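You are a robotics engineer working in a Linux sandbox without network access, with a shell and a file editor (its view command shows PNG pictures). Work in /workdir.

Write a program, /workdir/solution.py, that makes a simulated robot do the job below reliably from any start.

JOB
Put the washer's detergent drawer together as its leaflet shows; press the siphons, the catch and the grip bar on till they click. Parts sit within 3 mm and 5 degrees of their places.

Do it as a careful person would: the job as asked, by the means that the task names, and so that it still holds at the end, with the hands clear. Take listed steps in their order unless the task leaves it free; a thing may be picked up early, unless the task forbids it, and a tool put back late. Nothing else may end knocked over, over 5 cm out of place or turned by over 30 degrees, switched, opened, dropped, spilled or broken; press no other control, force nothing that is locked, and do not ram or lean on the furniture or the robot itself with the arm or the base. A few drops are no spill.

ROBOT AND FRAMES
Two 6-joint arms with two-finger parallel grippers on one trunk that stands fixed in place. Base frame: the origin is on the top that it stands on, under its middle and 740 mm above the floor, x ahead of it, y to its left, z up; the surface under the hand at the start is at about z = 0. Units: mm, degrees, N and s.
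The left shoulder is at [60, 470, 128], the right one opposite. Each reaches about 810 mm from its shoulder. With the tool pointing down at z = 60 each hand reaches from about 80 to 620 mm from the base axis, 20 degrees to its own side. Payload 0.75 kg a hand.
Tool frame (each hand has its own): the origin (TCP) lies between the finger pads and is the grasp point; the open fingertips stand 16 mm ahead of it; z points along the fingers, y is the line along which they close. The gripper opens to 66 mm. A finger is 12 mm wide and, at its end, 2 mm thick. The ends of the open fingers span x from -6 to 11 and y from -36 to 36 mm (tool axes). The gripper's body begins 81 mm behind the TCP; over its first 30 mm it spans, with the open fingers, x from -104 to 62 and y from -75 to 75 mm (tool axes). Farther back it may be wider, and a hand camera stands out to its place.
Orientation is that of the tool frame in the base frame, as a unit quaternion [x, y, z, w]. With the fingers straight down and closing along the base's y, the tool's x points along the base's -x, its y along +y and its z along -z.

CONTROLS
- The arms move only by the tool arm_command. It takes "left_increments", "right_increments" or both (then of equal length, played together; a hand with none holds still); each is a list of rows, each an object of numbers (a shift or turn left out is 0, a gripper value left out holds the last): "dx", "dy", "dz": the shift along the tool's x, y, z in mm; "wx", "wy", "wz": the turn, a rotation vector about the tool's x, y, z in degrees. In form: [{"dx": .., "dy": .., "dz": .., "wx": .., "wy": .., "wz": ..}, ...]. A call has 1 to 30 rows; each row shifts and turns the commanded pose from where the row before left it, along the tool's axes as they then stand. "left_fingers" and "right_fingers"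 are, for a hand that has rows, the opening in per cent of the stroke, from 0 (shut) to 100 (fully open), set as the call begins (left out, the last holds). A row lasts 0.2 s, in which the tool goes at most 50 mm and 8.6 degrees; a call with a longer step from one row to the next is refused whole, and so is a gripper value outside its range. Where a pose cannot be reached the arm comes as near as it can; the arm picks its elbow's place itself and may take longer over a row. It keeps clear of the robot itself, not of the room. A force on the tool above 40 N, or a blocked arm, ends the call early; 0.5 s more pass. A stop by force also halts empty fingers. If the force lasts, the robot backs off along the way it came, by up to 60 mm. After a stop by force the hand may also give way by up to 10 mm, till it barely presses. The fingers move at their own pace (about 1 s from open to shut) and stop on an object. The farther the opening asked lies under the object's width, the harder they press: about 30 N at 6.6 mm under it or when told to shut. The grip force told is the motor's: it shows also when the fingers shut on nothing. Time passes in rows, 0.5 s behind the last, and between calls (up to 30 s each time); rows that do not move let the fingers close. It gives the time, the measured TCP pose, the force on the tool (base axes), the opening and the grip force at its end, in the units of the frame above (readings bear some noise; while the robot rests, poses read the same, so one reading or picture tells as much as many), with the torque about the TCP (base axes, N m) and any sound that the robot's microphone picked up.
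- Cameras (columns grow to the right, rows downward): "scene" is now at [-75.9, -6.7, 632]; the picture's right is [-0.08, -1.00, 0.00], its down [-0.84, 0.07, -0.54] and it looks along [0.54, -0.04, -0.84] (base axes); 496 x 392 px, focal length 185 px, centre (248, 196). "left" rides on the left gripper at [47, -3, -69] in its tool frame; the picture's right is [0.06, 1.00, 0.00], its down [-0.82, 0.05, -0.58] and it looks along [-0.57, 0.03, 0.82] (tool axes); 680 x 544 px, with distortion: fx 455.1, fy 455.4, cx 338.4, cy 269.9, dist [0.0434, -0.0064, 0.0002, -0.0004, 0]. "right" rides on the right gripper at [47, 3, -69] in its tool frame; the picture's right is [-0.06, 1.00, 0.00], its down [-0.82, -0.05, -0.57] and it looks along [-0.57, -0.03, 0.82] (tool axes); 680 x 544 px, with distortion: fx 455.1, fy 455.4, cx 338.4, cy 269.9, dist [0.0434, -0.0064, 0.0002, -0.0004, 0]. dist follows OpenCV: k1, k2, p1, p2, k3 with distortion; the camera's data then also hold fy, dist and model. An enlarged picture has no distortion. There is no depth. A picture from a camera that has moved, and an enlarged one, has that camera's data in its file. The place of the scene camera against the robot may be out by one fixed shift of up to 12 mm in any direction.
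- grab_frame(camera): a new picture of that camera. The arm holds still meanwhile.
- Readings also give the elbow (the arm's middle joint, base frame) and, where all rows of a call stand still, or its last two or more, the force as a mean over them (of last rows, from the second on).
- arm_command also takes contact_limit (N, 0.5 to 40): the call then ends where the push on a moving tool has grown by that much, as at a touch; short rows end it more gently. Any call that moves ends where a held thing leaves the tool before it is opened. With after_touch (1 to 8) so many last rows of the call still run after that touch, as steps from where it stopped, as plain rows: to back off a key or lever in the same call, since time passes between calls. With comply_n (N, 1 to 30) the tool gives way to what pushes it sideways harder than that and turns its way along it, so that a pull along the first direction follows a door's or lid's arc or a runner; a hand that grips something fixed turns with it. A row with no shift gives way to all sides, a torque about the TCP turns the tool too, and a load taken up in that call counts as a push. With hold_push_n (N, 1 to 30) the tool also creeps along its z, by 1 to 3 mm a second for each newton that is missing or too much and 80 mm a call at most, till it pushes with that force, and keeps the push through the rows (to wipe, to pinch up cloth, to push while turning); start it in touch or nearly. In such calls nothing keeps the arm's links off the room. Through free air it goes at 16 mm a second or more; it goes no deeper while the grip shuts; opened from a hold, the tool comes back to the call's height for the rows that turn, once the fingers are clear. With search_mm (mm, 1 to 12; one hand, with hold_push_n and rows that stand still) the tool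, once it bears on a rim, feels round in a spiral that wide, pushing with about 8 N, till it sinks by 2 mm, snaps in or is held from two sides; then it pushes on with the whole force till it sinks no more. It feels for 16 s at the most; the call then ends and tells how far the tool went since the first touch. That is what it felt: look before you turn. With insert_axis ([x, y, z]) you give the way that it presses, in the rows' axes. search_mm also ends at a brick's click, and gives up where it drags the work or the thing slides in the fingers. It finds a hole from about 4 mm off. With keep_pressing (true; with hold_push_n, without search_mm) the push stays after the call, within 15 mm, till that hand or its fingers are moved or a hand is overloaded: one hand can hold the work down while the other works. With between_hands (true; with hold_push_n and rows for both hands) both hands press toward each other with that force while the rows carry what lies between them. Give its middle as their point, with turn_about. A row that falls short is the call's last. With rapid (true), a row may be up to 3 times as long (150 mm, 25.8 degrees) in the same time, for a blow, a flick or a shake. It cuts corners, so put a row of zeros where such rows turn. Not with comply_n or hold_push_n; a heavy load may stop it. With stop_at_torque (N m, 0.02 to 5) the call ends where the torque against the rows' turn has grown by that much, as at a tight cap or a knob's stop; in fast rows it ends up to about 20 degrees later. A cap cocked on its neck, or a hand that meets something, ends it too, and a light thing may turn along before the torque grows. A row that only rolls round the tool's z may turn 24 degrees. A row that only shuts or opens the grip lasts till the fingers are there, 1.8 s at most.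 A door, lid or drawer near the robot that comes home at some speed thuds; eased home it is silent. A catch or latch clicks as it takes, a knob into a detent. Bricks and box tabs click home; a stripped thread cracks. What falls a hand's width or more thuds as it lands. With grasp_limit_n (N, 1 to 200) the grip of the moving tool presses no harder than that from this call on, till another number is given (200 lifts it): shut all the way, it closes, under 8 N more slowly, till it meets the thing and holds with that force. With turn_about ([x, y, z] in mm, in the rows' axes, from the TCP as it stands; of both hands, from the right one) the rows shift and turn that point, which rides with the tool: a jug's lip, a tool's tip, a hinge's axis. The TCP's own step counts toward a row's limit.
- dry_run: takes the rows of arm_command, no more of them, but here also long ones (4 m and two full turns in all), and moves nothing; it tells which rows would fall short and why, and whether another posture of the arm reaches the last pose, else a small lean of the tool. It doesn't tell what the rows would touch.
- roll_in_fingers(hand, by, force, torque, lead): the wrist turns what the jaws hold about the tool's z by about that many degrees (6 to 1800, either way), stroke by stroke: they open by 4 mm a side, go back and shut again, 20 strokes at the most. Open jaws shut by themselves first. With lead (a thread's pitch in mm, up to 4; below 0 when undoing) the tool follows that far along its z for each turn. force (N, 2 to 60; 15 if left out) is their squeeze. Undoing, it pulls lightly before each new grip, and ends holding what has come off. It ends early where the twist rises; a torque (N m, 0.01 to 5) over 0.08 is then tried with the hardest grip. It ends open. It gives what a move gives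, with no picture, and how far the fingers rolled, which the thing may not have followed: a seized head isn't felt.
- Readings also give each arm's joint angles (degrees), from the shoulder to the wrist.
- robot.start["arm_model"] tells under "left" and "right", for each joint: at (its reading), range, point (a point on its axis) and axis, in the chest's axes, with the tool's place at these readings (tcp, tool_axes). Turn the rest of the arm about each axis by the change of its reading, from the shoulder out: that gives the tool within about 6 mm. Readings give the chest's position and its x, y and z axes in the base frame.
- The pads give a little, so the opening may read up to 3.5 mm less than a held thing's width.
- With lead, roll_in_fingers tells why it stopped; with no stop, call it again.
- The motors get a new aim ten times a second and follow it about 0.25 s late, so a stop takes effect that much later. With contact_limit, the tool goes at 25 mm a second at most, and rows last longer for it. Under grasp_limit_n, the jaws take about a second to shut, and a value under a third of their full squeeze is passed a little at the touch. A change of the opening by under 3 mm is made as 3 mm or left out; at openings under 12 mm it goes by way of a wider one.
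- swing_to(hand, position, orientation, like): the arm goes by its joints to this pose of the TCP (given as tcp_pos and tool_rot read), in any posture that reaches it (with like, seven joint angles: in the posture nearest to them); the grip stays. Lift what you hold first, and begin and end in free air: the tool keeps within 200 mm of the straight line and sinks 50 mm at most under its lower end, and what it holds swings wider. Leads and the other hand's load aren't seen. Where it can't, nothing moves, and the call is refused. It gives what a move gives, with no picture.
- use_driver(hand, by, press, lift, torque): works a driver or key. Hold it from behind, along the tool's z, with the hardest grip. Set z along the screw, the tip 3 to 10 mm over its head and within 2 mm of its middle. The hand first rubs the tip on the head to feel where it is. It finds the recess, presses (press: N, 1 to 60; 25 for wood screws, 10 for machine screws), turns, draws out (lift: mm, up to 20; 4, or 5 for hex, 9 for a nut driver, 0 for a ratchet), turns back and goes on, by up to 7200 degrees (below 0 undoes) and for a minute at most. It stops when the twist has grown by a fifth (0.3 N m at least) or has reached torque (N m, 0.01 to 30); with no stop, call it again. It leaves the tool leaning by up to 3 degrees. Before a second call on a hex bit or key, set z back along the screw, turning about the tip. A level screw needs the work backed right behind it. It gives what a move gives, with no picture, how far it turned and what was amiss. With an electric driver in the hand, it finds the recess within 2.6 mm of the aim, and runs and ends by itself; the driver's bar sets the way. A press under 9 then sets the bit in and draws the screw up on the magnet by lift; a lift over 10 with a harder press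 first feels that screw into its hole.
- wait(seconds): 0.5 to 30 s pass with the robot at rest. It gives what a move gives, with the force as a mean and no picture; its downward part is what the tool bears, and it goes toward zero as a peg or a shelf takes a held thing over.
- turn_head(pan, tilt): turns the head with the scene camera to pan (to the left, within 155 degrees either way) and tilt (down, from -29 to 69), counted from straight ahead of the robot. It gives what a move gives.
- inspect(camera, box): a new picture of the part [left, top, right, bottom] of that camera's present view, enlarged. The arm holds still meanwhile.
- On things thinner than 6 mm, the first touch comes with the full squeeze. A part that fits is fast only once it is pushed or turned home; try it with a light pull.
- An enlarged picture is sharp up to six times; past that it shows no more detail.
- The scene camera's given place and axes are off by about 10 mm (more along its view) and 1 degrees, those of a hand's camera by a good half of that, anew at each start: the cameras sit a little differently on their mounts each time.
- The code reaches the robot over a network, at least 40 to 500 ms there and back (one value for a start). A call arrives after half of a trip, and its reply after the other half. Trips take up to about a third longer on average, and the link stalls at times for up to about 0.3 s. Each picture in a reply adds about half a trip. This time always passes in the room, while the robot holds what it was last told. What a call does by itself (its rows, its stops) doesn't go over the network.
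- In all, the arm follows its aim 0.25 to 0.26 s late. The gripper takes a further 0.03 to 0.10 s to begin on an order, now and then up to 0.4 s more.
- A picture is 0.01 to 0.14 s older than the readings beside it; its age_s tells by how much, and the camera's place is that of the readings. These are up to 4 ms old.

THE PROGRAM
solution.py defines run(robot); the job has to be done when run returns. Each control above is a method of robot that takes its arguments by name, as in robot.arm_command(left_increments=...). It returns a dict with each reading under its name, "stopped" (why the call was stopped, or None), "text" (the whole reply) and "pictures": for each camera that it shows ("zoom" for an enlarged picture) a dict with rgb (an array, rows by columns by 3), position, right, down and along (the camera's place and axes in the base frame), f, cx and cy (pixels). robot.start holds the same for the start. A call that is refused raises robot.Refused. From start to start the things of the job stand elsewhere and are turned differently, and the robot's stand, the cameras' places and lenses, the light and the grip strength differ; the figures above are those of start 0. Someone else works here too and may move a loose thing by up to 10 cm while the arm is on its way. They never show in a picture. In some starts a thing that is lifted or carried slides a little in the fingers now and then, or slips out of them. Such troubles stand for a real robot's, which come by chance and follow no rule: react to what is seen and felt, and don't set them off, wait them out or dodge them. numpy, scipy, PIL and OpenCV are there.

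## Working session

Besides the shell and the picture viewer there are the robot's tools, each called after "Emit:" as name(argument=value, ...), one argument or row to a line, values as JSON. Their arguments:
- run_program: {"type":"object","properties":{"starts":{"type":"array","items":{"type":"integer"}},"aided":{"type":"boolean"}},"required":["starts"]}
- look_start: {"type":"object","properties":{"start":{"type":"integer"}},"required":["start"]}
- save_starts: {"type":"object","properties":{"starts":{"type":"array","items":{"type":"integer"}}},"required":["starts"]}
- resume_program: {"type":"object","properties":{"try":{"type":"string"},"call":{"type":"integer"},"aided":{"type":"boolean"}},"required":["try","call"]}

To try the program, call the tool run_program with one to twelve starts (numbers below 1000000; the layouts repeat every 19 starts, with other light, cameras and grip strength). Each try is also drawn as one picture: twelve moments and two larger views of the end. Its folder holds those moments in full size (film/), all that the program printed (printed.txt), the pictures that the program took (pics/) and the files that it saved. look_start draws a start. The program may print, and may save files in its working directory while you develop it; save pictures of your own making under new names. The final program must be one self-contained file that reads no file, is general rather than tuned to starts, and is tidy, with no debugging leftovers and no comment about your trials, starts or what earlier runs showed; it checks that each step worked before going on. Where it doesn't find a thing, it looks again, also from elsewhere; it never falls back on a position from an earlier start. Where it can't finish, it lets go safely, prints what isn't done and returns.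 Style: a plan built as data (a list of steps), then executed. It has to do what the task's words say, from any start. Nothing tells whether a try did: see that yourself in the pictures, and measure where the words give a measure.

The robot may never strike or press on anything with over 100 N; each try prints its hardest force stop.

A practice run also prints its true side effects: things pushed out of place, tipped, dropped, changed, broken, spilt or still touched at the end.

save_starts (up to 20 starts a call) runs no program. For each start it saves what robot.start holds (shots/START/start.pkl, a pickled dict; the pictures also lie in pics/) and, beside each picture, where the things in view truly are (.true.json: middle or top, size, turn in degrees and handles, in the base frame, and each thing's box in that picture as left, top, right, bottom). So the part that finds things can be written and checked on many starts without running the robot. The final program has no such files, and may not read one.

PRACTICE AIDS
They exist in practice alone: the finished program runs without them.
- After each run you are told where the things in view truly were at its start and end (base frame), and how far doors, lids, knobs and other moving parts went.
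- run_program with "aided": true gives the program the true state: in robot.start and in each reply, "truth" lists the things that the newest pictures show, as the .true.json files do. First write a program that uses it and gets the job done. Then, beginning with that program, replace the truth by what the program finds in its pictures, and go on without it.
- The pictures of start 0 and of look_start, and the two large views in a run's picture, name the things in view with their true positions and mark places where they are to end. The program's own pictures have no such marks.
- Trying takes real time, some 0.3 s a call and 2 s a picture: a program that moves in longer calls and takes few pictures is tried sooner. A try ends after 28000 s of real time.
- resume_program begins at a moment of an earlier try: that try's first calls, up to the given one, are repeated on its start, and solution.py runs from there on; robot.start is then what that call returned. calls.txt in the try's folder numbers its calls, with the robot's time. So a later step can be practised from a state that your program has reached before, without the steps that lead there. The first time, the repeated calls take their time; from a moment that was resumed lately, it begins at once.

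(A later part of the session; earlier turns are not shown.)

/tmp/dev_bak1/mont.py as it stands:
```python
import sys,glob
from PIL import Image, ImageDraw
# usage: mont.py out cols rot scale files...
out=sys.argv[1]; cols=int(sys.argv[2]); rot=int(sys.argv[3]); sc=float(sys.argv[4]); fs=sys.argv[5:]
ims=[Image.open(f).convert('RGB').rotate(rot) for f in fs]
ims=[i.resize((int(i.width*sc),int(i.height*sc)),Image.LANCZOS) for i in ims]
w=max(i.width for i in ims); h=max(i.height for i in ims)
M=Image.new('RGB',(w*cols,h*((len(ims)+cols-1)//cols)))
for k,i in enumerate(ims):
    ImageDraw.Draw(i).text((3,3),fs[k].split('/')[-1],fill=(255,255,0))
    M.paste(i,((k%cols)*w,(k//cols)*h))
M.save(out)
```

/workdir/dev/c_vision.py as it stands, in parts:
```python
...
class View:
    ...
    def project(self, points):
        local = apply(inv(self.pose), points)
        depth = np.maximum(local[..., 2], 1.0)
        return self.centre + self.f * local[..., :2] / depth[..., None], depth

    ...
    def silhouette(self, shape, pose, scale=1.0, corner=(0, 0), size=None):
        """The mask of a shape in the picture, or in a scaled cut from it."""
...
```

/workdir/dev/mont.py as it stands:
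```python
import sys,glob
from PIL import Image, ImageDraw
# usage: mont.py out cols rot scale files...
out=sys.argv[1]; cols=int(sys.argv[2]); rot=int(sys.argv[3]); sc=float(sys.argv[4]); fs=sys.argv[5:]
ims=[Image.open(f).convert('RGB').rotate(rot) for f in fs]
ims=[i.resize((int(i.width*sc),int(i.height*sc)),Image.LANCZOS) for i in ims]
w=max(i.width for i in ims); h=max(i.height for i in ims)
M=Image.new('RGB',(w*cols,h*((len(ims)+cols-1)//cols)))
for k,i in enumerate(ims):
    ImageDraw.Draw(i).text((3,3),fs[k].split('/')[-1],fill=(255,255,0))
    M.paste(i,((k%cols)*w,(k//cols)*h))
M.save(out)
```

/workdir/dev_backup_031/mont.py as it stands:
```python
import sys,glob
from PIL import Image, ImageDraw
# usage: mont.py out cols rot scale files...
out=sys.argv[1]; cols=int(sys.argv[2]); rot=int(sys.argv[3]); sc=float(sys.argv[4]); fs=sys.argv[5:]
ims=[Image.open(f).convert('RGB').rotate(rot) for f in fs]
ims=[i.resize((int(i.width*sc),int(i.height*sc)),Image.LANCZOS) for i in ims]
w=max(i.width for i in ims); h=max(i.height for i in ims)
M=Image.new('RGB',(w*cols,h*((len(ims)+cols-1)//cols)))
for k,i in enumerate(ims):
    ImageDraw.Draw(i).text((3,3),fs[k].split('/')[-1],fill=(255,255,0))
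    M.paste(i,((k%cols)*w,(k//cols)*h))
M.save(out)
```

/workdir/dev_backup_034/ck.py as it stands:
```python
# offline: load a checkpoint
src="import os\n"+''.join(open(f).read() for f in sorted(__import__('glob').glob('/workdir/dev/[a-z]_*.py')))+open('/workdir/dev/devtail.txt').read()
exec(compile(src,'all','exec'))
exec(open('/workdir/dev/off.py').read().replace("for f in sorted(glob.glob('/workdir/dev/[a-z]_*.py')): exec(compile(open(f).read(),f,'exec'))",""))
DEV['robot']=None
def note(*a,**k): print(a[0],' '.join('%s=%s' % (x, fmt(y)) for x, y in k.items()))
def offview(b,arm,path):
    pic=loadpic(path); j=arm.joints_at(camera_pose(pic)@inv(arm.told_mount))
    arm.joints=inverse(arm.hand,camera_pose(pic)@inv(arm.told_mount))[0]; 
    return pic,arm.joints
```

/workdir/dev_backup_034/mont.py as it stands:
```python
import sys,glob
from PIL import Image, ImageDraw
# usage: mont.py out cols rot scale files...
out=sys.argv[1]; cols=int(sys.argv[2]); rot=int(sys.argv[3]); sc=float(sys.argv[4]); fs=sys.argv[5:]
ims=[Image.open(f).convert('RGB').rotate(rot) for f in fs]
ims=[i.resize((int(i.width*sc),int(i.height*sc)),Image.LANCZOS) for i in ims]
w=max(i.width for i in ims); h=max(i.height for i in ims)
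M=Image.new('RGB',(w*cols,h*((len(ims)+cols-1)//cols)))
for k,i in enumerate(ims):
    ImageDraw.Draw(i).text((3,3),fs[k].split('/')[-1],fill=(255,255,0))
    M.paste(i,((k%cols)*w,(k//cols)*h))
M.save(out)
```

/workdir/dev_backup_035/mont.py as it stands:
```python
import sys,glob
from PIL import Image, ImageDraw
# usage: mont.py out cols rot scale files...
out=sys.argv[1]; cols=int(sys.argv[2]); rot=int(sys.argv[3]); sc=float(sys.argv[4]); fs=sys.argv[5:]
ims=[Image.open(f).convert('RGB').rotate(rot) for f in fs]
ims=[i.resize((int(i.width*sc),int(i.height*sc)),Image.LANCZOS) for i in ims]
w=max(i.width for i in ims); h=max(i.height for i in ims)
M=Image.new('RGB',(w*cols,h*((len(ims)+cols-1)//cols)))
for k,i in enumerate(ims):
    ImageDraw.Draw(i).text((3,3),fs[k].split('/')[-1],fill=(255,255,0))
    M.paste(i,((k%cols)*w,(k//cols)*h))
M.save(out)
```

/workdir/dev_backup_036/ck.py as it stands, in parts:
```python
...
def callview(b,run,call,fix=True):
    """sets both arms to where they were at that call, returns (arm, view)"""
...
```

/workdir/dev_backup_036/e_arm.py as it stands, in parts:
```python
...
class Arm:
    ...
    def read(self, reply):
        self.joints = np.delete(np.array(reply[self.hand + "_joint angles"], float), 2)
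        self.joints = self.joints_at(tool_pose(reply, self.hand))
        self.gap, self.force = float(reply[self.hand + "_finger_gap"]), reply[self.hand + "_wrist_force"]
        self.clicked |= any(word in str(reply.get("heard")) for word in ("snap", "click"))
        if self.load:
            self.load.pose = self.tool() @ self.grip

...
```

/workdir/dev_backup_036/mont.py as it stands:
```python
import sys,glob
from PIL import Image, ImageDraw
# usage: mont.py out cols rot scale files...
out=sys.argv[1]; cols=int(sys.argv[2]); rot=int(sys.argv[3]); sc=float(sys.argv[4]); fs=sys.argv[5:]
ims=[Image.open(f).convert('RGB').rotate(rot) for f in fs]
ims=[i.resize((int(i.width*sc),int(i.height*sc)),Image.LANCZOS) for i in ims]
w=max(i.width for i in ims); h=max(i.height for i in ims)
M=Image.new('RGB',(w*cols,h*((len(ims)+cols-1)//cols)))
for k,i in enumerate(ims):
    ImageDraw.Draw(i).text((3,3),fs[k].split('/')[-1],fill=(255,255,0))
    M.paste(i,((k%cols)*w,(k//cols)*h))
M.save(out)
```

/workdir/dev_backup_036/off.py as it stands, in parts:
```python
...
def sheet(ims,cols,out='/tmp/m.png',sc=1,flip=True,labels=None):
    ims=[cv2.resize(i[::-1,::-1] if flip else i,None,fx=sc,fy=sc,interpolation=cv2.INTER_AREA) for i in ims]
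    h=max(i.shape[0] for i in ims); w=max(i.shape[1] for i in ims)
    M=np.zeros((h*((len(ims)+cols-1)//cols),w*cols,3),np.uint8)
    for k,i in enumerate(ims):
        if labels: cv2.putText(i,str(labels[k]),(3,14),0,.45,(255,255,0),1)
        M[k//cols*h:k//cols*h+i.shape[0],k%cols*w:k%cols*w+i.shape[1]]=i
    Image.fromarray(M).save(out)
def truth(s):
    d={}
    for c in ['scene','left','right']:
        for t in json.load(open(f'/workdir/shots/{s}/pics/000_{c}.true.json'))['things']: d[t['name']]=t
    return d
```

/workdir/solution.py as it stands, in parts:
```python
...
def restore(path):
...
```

```bash
cd /workdir && grep -n "_scan" runs/037_start69/dev.txt | head -8; sed -n '/STEP bleach siphon/,$p' runs/037_start69/dev.txt | head -30 | cut -c1-120; python3 dev/mont.py /tmp/m.png 3 0 0.8 $(ls runs/037_start69/*_scan.jpg | sed -n '5,8p') $(sed -n '/STEP bleach siphon/,$p' runs/037_start69/dev.txt | grep -o "v[0-9]*_scan" | head -5 | sed 's#.*#runs/037_start69/&.jpg#')
```

```text
9:[19 40s] v007_scan 
11:[21 46s] v009_scan 
13:[23 52s] v011_scan 
15:[25 58s] v013_scan 
22:[36 88s] v019_scan 
24:[38 95s] v021_scan 
26:[40 101s] v023_scan 
28:[42 108s] v025_scan 
[397 968s] STEP bleach siphon
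[400 977s] v188_fix score=0.80 off=[0.42 0.11 0.45 0.01 0.30 0.23]
[400 977s] v189_scan 
[403 986s] v190_fix score=0.83 off=[1.20 0.85 1.01 -0.16 0.17 0.05]
[403 986s] v191_scan 
[405 990s] v192_fix score=0.74 off=[1.43 0.58 0.37 -0.18 0.26 0.02]
[405 990s] v193_scan 
[407 994s] v194_fix score=0.81 off=[1.59 -0.14 0.05 -0.01 0.17 0.03]
[407 994s] v195_scan 
[409 998s] v196_fix score=0.78 off=[1.06 0.55 1.27 -0.04 0.29 -0.01]
[409 998s] v197_scan 
[411 1002s] v198_fix score=0.83 off=[0.39 0.20 2.92 -0.20 0.07 -0.07]
[411 1002s] v199_scan 
[413 1004s] v200_fix score=0.84 off=[0.16 0.11 1.81 0.08 0.14 -0.02]
[413 1004s] v201_scan 
[416 1013s] v202_fix score=0.90 off=[1.08 0.99 2.13 -0.20 0.13 0.08]
[416 1013s] v203_scan 
[418 1017s] v204_fix score=0.86 off=[0.78 0.45 0.21 -0.10 0.10 0.07]
[418 1017s] v205_scan 
[420 1021s] v206_fix score=0.92 off=[0.87 -0.14 0.71 -0.03 0.10 0.00]
[420 1021s] v207_scan 
[422 1025s] v208_fix score=0.76 off=[1.57 1.62 0.37 -0.04 0.03 -0.13]
[422 1025s] v209_scan 
[425 1035s] v210_fix score=0.88 off=[1.84 0.24 0.50 -0.02 0.19 -0.04]
[425 1035s] v211_scan 
[427 1039s] v212_fix score=0.86 off=[0.29 -0.41 -0.16 -0.05 -0.09 -0.00]
[427 1039s] v213_scan 
[429 1044s] v214_fix score=0.73 off=[1.39 -2.07 0.29 0.05 0.09 -0.04]
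[429 1044s] v215_scan 
[431 1047s] v216_fix score=0.75 off=[-0.19 -0.09 -0.31 -0.02 0.01 0.00]
```

View /tmp/m.png

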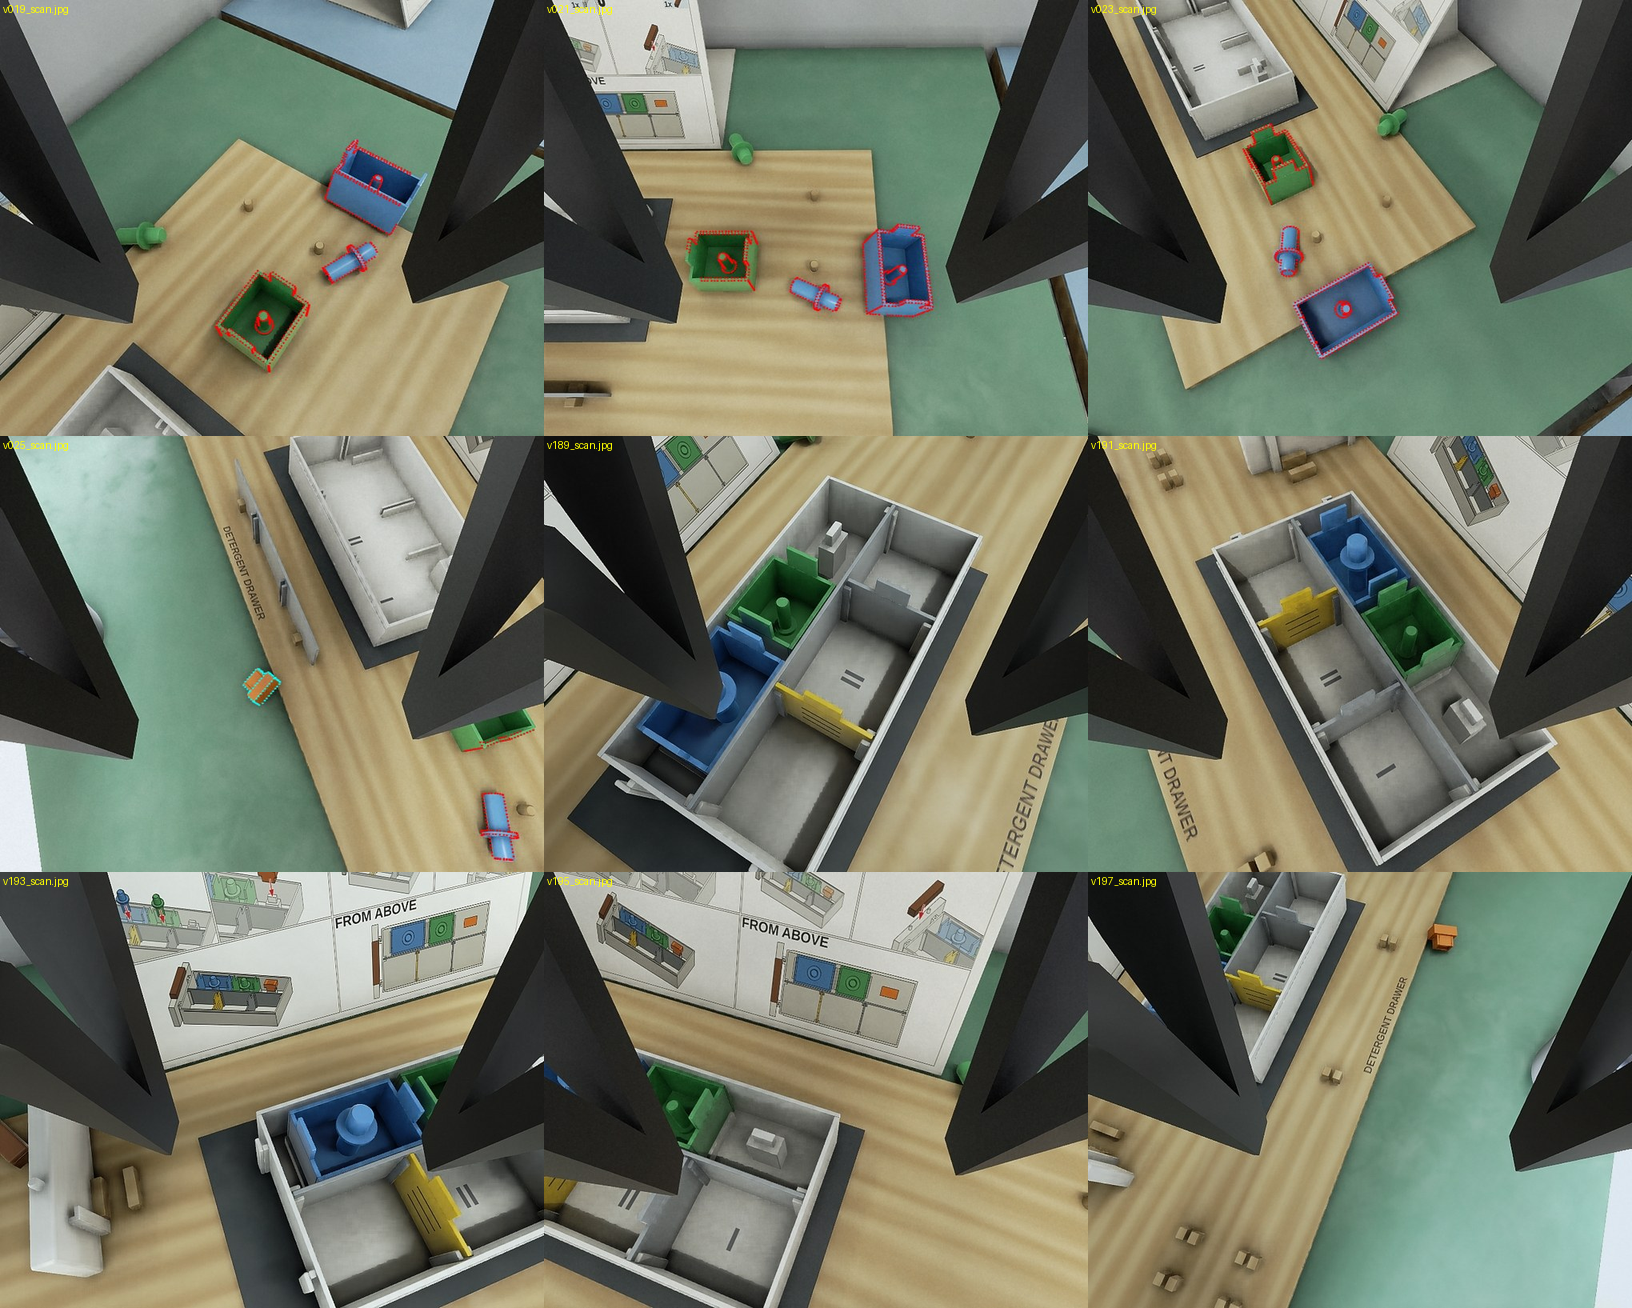

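```bash
cd /workdir && ls shots | tr '\n' ' '; python3 - <<'E'
exec(open('/workdir/dev/off.py').read())
for s in range(19):
    t=truth(s); b=np.array(t['detergent drawer board']['middle']); l=t.get('detergent drawer leaflet')
    if l: print(s,np.array(l['middle'])-b+[-10,10,12],l['size'],{k:v for k,v in l.items() if k not in('middle','size','name','box')})
E
```

```text
0 1 10 11 12 13 14 15 16 17 18 2 3 4 5 6 7 8 9 Traceback (most recent call last):
  File "<stdin>", line 3, in <module>
KeyError: 'middle'
```

```bash
cd /workdir && python3 - <<'E'
exec(open('/workdir/dev/off.py').read())
print(truth(0)['detergent drawer board']); print(truth(0)['detergent drawer leaflet'])
for s in range(19):
    t=truth(s); b=t['detergent drawer board']; l=t.get('detergent drawer leaflet')
    k=[k for k in b if k.startswith('middle')][0]
    if l: print(s,np.array(l[k])-b[k]+[-10,10,12],[v for a,v in l.items() if a.startswith(('size','turn'))])
E
```

```text
{'name': 'detergent drawer board', 'centre': [379.0, 10.0, 12.0], 'size': [820.0, 336.0, 23.0], 'yaw': -90.0, 'tilt': 0, 'foot_top_z': [0.0, 23.0], 'box': [97, -10, 687, 315]}
{'name': 'detergent drawer leaflet', 'centre': [649.0, 10.0, 133.0], 'size': [420.0, 193.0, 265.0], 'yaw': -90.0, 'tilt': 0, 'foot_top_z': [0.0, 265.0], 'box': [353, 307, 687, 550]}Traceback (most recent call last):
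  File "<stdin>", line 5, in <module>
IndexError: list index out of range
```

```bash
cd /workdir && python3 - <<'E'
exec(open('/workdir/dev/off.py').read())
for s in range(19):
    t=truth(s); b=t['detergent drawer board']; l=t.get('detergent drawer leaflet')
    if l: print(s,np.array(l['centre'])-b['centre']+[-10,10,12],l['size'],l['yaw'])
E
cat > /tmp/lf.py <<'E'
exec(open('/workdir/dev/ck.py').read())
def note(*a,**k): pass
b=restore('/workdir/runs/037_start69/ck_survey.pkl'); ims=[]
for c in (38,40):
    arm,v=callview(b,'037_start69',c)
    im=v.rgb.copy(); m=v.silhouette(b.leaflet.shape,b.leaflet.pose)
    cs,_=cv2.findContours(m,cv2.RETR_LIST,cv2.CHAIN_APPROX_NONE); cv2.drawContours(im,cs,-1,(255,0,0),1)
    for y in (-200,220):
        for x in (163.5,356.5):
            u=v.project(np.array([x,y,0.]))[0]; cv2.circle(im,tuple(u.round().astype(int)),3,(0,0,255),-1)
    ims.append(im)
sheet(ims,2)
E
python3 /tmp/lf.py
```

```text
0 [260.  10. 133.] [420.0, 193.0, 265.0] -90.0
1 [260.  10. 133.] [420.0, 193.0, 265.0] -90.0
2 [260.  10. 133.] [420.0, 193.0, 265.0] -90.0
3 [260.  10. 133.] [420.0, 193.0, 265.0] -90.0
4 [260.  10. 133.] [420.0, 193.0, 265.0] -90.0
5 [260.  10. 133.] [420.0, 193.0, 265.0] -90.0
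6 [260.  10. 133.] [420.0, 193.0, 265.0] -90.0
7 [263.  37. 133.] [420.0, 193.0, 265.0] -90.0
8 [260.  10. 133.] [420.0, 193.0, 265.0] -90.0
9 [260.  10. 133.] [420.0, 193.0, 265.0] -90.0
10 [260.  10. 133.] [420.0, 193.0, 265.0] -90.0
11 [260.  10. 133.] [420.0, 193.0, 265.0] -90.0
12 [260.  10. 133.] [420.0, 193.0, 265.0] -90.0
13 [260.  10. 133.] [420.0, 193.0, 265.0] -90.0
14 [260.  10. 133.] [420.0, 193.0, 265.0] -90.0
15 [260.  10. 133.] [420.0, 193.0, 265.0] -90.0
16 [260.  10. 133.] [420.0, 193.0, 265.0] -90.0
17 [260.  10. 133.] [420.0, 193.0, 265.0] -90.0
18 [260.  10. 133.] [420.0, 193.0, 265.0] -90.0
```

View /tmp/m.png

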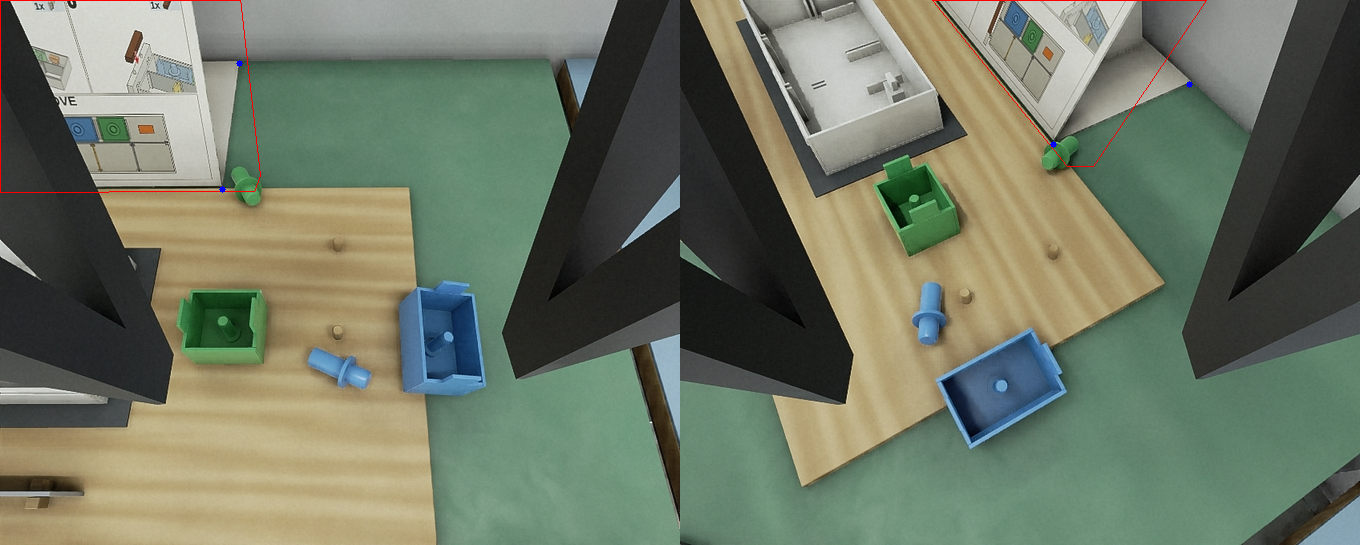

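```bash
cd /workdir; wc -l dev/[a-z]_*.py; cat dev/a_geom.py dev/b_models.py
```

```text
   279 dev/a_geom.py
    75 dev/b_models.py
   353 dev/c_vision.py
   114 dev/d_arm.py
   267 dev/e_arm.py
   227 dev/f_parts.py
   404 dev/g_bench.py
   150 dev/h_grasp.py
   344 dev/i_hands.py
   102 dev/j_plan.py
  2315 total
"""Puts the washer's detergent drawer together, in the order of its leaflet.

Every part has a small model made of boxes and cylinders. The hand cameras fit these models to the
edges in their pictures; one hand carries a part while the other watches it from the side, and the
part is steered into its place on the drawer body by what both cameras measure.
Units are mm, degrees and N. Poses are 4 x 4 matrices.
"""
import itertools
from contextlib import suppress
from dataclasses import dataclass, field
from functools import cache, cached_property

import cv2
import numpy as np
from scipy.spatial import ConvexHull
from scipy.spatial.distance import cdist
from scipy.spatial.transform import Rotation

# ---------------------------------------------------------------- poses

X, Y, UP = np.eye(3)


def rot(vector):
    return cv2.Rodrigues(np.radians(np.asarray(vector, float)))[0]


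def rot_x(angle):
    return rot([angle, 0, 0])


def rot_y(angle):
    return rot([0, angle, 0])


def rot_z(angle):
    return rot([0, 0, angle])


def rotvec(pose):
    return np.degrees(Rotation.from_matrix(pose[:3, :3]).as_rotvec())


def frame(point=(0, 0, 0), axes=None):
    pose = np.eye(4)
    pose[:3, 3] = point
    if axes is not None:
        pose[:3, :3] = axes
    return pose


def inv(pose):
    return frame(-pose[:3, :3].T @ pose[:3, 3], pose[:3, :3].T)


def apply(pose, points):
    return np.asarray(points, float) @ pose[:3, :3].T + pose[:3, 3]


def unit(vector):
    vector = np.asarray(vector, float)
    return vector / (np.linalg.norm(vector, axis=-1, keepdims=True) + 1e-12)


def norm(vector):
    return float(np.linalg.norm(vector))


def shifted(pose, shift):
    return frame(shift) @ pose


def nudged(pose, twist, pivot=None):
    """The pose shifted by twist[:3] and turned by twist[3:] about a pivot (its origin if none)."""
    pivot = pose[:3, 3] if pivot is None else pivot
    turn = rot(twist[3:])
    return frame(turn @ (pose[:3, 3] - pivot) + pivot + twist[:3], turn @ pose[:3, :3])


def twist_between(start, end, pivot=None):
    """The twist with which `nudged` takes start to end."""
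    pivot = start[:3, 3] if pivot is None else pivot
    motion = end @ inv(start)
    return np.r_[apply(motion, pivot) - pivot, rotvec(motion)]


def carried(pivot, point):
    """The matrix that takes a small twist about a pivot to the same motion about another point."""
    return np.block([[np.eye(3), np.radians(np.cross(np.eye(3), point - pivot)).T], [np.zeros((3, 3)), np.eye(3)]])


def blend(start, end, share):
    return nudged(start, share * twist_between(start, end))


def angle_between(first, second):
    return float(np.degrees(np.arccos(np.clip(unit(first) @ unit(second), -1, 1))))


# ---------------------------------------------------------------- shapes

# An edge with a wider bevel than this shows only where it lies on the outline.
SHARP = 1.2


def box(x, y, z, bevel=0.0):
    """A box between the given (low, high) pairs; a single number is a width about zero."""
    spans = [(-s / 2, s / 2) if np.isscalar(s) else (min(s), max(s)) for s in (x, y, z)]
    return [s[0] for s in spans] + [s[1] for s in spans] + [bevel]


def rod(radius, z, x=0.0, y=0.0, chamfer=0.0):
    """An upright cylinder, with a chamfer round its top."""
    return [x, y, radius, z[0], z[1], chamfer]


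def ring(radius, z, x=0.0, y=0.0, spacing=0.8):
    """Points and tangents of a level circle."""
    angles = np.linspace(0, 2 * np.pi, 4 * int(2 + np.pi * radius / spacing / 2), endpoint=False)
    out = np.stack([np.cos(angles), np.sin(angles), 0 * angles], 1)
    return out * radius + [x, y, z], np.cross(UP, out)


def line(start, end):
    """Points and tangents of a straight edge."""
    shares = spread(0, 1, 1 / norm(end - start))
    return start + shares[:, None] * (end - start), np.tile(unit(end - start), (len(shares), 1))


def outline(x, y, z):
    """The edges of a level rectangle."""
    corners = np.array([[x[0], y[0], z], [x[1], y[0], z], [x[1], y[1], z], [x[0], y[1], z]], float)
    return [line(start, end) for start, end in zip(corners, np.roll(corners, -1, 0))]


def spread(low, high, spacing):
    count = max(1, int(round((high - low) / spacing)))
    return low + (np.arange(count) + 0.5) * (high - low) / count


class Shape:
    """A union of boxes and upright cylinders, with the edges that a camera can see on it."""

    def __init__(self, boxes=(), rods=(), marks=(), spacing=1.0):
        self.boxes = np.array(boxes, float).reshape(-1, 7)
        self.rods = np.array(rods, float).reshape(-1, 6)
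        self.marks = marks
        self.spacing = spacing
        corners = [np.array(list(itertools.product(*zip(b[:3], b[3:6])))) for b in self.boxes]
        corners += [np.concatenate([ring(r, z, x, y, r / 2)[0] for z in (low, high)])
                    for x, y, r, low, high, _ in self.rods]
        self.splits = np.cumsum([len(hull) for hull in corners])[:-1]
        self.corners = np.concatenate(corners)
        self.low, self.high = self.corners.min(0), self.corners.max(0)
        self.middle = (self.low + self.high) / 2
        self.radius = norm(self.high - self.middle)
        self.bounds = self if len(corners) == 1 else Shape([[*self.low, *self.high, 0]])
        self.creases = None

    def distance(self, points):
        """Signed distance of points from the surface."""
        best = np.full(len(points), np.inf)
        if len(self.boxes):
            over = np.maximum(self.boxes[:, :3] - points[:, None], points[:, None] - self.boxes[:, 3:6])
            outside = np.sqrt((np.maximum(over, 0) ** 2).sum(2))
            best = (outside + np.minimum(over.max(2), 0)).min(1)
        for x, y, radius, low, high, _ in self.rods:
            side = np.hypot(points[:, 0] - x, points[:, 1] - y) - radius
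            end = np.maximum(low - points[:, 2], points[:, 2] - high)
            gap = np.hypot(np.maximum(side, 0), np.maximum(end, 0)) + np.minimum(np.maximum(side, end), 0)
            best = np.minimum(best, gap)
        return best

    def hides(self, points, eye, margin=-0.05):
        """Which points are hidden from the eye by this shape, grown by a margin."""
        rays = (points - eye).astype(np.float32)
        rays[np.abs(rays) < 1e-6] = 1e-6
        hidden = np.zeros(len(points), bool)
        if len(self.boxes):
            enter, leave = np.float32(0), np.float32(1)
            for axis in range(3):
                step = 1 / rays[:, axis]
                low = np.outer((self.boxes[:, axis] - margin - eye[axis]).astype(np.float32), step)
                high = np.outer((self.boxes[:, axis + 3] + margin - eye[axis]).astype(np.float32), step)
                enter = np.maximum(enter, np.minimum(low, high))
                leave = np.minimum(leave, np.maximum(low, high))
            hidden |= (enter < leave).any(0)
        rays = rays.astype(float)
        for x, y, radius, low, high, chamfer in self.rods:
            offset = eye[:2] - [x, y]
            square, along = (rays[:, :2] ** 2).sum(1), rays[:, :2] @ offset
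            root = np.sqrt(np.maximum(along ** 2 - square * (offset @ offset - (radius + margin) ** 2), 0))
            ends = np.outer([low - margin - eye[2], high - chamfer + margin - eye[2]], 1 / rays[:, 2])
            enter = np.maximum(np.maximum((-along - root) / square, ends.min(0)), 0)
            hidden |= enter < np.minimum(np.minimum((-along + root) / square, ends.max(0)), 1)
        return hidden

    def raw_creases(self):
        """Rows of point, tangent, the two face normals and the bevel, along all edges of the solids."""
        rows = []

        def add(points, tangents, first, second, bevel):
            parts = [np.broadcast_to(part, points.shape) for part in (points, tangents, first, second)]
            rows.append(np.concatenate(parts + [np.full((len(points), 1), bevel)], 1))

        axes = np.eye(3)
        for b in self.boxes:
            for axis, one, two in itertools.product(range(3), (0, 1), (0, 1)):
                i, j = (axis + 1) % 3, (axis + 2) % 3
                steps = spread(b[axis] + b[6], b[axis + 3] - b[6], self.spacing)
                points = np.outer(steps, axes[axis]) + axes[i] * b[i + 3 * one] + axes[j] * b[j + 3 * two]
                add(points, axes[axis], axes[i] * (2 * one - 1), axes[j] * (2 * two - 1), b[6])
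        for x, y, radius, low, high, chamfer in self.rods:
            for size, height, side in ((radius, low, -1), (radius - chamfer, high, 1)):
                points, tangents = ring(size, height, x, y)
                out = np.cross(tangents, UP)
                add(points, tangents, unit(out + UP) if chamfer and side > 0 else out, side * UP, 0)
        return np.concatenate(rows)

    def free_creases(self, rows):
        """Which of these lie on an outer edge of the whole shape."""
        points, first, second = rows[:, :3], rows[:, 6:9], rows[:, 9:12]
        probes = (first + second, first - second, second - first)
        free = np.all([self.distance(points + 0.1 * probe) > 0 for probe in probes], 0)
        return free | (np.abs((first * second).sum(1)) > 0.5)

    def edges(self, eye):
        """Points, tangents and outward normals (zero off the outline) of the edges that face the eye."""
        if self.creases is None:
            rows = self.raw_creases()
            self.creases = rows[self.free_creases(rows)]
        points, tangents, first, second = np.split(self.creases[:, :12], 4, 1)
        sight = unit(eye - points)
        facing = np.stack([(first * sight).sum(1), (second * sight).sum(1)])
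        rim = facing.min(0) < 0.03
        out = unit(np.cross(tangents, sight))
        out *= np.sign((out * (first + second)).sum(1))[:, None]
        rounding = np.where(rim[:, None], out, unit(first + second)) - first - second
        keep = (facing.max(0) > 0) & (rim | (self.creases[:, 12] < SHARP))
        found = [(points[keep], (rounding * self.creases[:, 12:])[keep], tangents[keep], (out * rim[:, None])[keep])]
        for x, y, radius, low, high, chamfer in self.rods:
            offset = eye[:2] - [x, y]
            if norm(offset) > 1.5 * radius:
                heights = np.outer(spread(low, high - chamfer, 0.8), UP)
                for side in (-1, 1):
                    angle = np.arctan2(offset[1], offset[0]) + side * np.arccos(radius / norm(offset))
                    out = np.array([np.cos(angle), np.sin(angle), 0]) + 0 * heights
                    found.append((heights + [x, y, 0] + radius * out, 0 * out, UP + 0 * out, out))
        found += [(points, 0 * points, tangents, 0 * points) for points, tangents in self.marks]
        return [np.concatenate(part) for part in zip(*found)]

    @cache
    def skin(self, spacing):
        """Points spread over the surface."""
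        points = []
        for b in self.boxes:
            steps = [np.linspace(b[i], b[i + 3], 2 + int((b[i + 3] - b[i]) / spacing)) for i in range(3)]
            grid = np.stack(np.meshgrid(*steps), -1).reshape(-1, 3)
            points.append(grid[((grid == b[:3]) | (grid == b[3:6])).any(1)])
        for x, y, radius, low, high, _ in self.rods:
            heights = np.linspace(low, high, 2 + int((high - low) / spacing))
            points += [ring(radius, z, x, y, spacing)[0] for z in heights]
        return np.concatenate(points)


class Screen:
    """A convex piece of the robot, in a camera's frame, that hides what lies behind it."""

    def __init__(self, corners, margin):
        planes = np.unique(ConvexHull(corners).equations.round(5), axis=0)
        self.normals, self.limits = planes[:, :3], margin - planes[:, 3]

    def hides(self, points):
        rates = points @ self.normals.T
        shares = self.limits / np.where(np.abs(rates) < 1e-9, 1e-9, rates)
        enter = np.where(rates < 0, shares, 0).max(1, initial=0)
        return enter < np.where(rates >= 0, shares, 1).min(1, initial=1)


# ---------------------------------------------------------------- the parts
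# A part's z points up and its x and y lie along the body's once it is fitted.

SIGNS = (-1, 1)
BOARD_TOP, MAT_TOP = 9.0, 11.0
BOARD_X, BOARD_Y = (-178, 158), (-400, 420)
RACKS = {"long divider": (-134.5, 0), "liquid flap": (-70, 310), "short divider": (-130, 310)}


def body_shape():
    """The drawer body: x across it, y along it toward the front panel, z up from its underside."""
    boxes = [box(132, 260, (0.5, 4), 0.6)]
    for side in SIGNS:
        boxes += [box((62.9 * side, 66 * side), 260, (4, 52), 0.6),
                  box(125.8, (126.9 * side, 130 * side), (4, 52), 0.6),
                  box((38 * side, 42 * side), (130, 134), (0.5, 50), 0.9),
                  box((38 * side, 47.9 * side), (134, 137), (0.5, 50), 0.9)]
        boxes += [box((5 + 1.95 * way, 5 + 5.05 * way), (120.7 * side, 126.9 * side), (4, 48), 0.9) for way in SIGNS]
        boxes += [box((-62.9, -56.7), (y + 1.95 * side, y + 5.05 * side), (4, 48), 0.9) for y in (-45, 45)]
    boxes += [box((14, 56), (y - 1.5, y + 1.5), (4, 16), 0.9) for y in (110, 26, 20, -44)]
    boxes += [box((28, 42), (-97, -73), (4, 36), 0.9), box((32, 38), (-93, -77), (36, 48), 0.9)]
    strokes = [edge for y in (-84.8, -3.2, 3.2) for edge in outline((-37.5, -22), (y - 1.6, y + 1.6), 4.2)]
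    return Shape(boxes, marks=strokes)


def board_shape():
    """The board with its mat, racks and pegs, from the table's top under the middle of the drawer."""
    boxes = [box(BOARD_X, BOARD_Y, (0, BOARD_TOP), 1.0), box(170, (-150, 175), (BOARD_TOP, MAT_TOP), 0.3)]
    for side, end in itertools.product(SIGNS, SIGNS):
        for (x, y), half in zip(RACKS.values(), (95, 20, 20)):
            boxes.append(box((x + 2 * side, x + 10 * side), (y + end * half - 5, y + end * half + 5), (9, 23), 0.8))
    boxes += [box((45, 75), (241.5 + 8 * side, 241.5 + 16 * side), (9, 21), 0.8) for side in SIGNS]
    return Shape(boxes, [rod(4.4, (9, 23), x, -325, 1.0) for x in (-5, 85)], spacing=2.0)


def long_divider_shape():
    ribs = [box((-7.6, -1.5), (y + 1.95 * side, y + 5.05 * side), (0, 44), 0.9) for y in (-45, 45) for side in SIGNS]
    return Shape([box(3, 253, (0, 48), 0.6)] + ribs)


def plate_shape():
    return Shape([box(65.1, 3, (0, 48), 0.6), box(24, 3, (48, 62), 0.6)], spacing=0.7)


def cup_shape(length):
    boxes, half = [box(54, length, (0, 3), 0.6)], length / 2
    for side in SIGNS:
        end = ((half - 3) * side, half * side)
        boxes += [box((24 * side, 27 * side), length, (3, 42), 0.6), box(48, end, (3, 42), 0.6),
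                  box(24, end, (42, 60), 0.6)]
    return Shape(boxes, [rod(8, (3, 6)), rod(5, (6, 38), chamfer=0.9)])


def siphon_shape():
    return Shape(rods=[rod(8.5, (0, 32)), rod(14, (32, 35)), rod(8, (35, 53), chamfer=1.6)],
                 marks=[ring(5.3, -0.01)], spacing=0.8)


def catch_shape():
    return Shape([box(13, 23, (0, 13), 0.7), box(18, 32, (13, 24.3), 0.7)],
                 marks=outline((-3.7, 3.7), (-8.5, 8.5), -0.01), spacing=0.5)


def panel_shape():
    boxes = [box(152, 14, (0, 66), 2.5)]
    for side in SIGNS:
        boxes += [box((48.5 * side, 52 * side), (-11, -7), (0, 50), 0.6),
                  box((42.5 * side, 52 * side), (-14, -11), (0, 50), 0.6)]
    return Shape(boxes, [rod(3, (66, 74), 30 * side, 0, 1.0) for side in SIGNS])


def bar_shape():
    marks = outline((-45.01, 45.01), (-8.01, 8.01), 9.2) + [ring(3.4, -0.01, 30 * side) for side in SIGNS]
    return Shape([box(90, 16, (0, 9), 0.1), box(90, 16, (9, 15), 1.6)], marks=marks, spacing=0.7)
```

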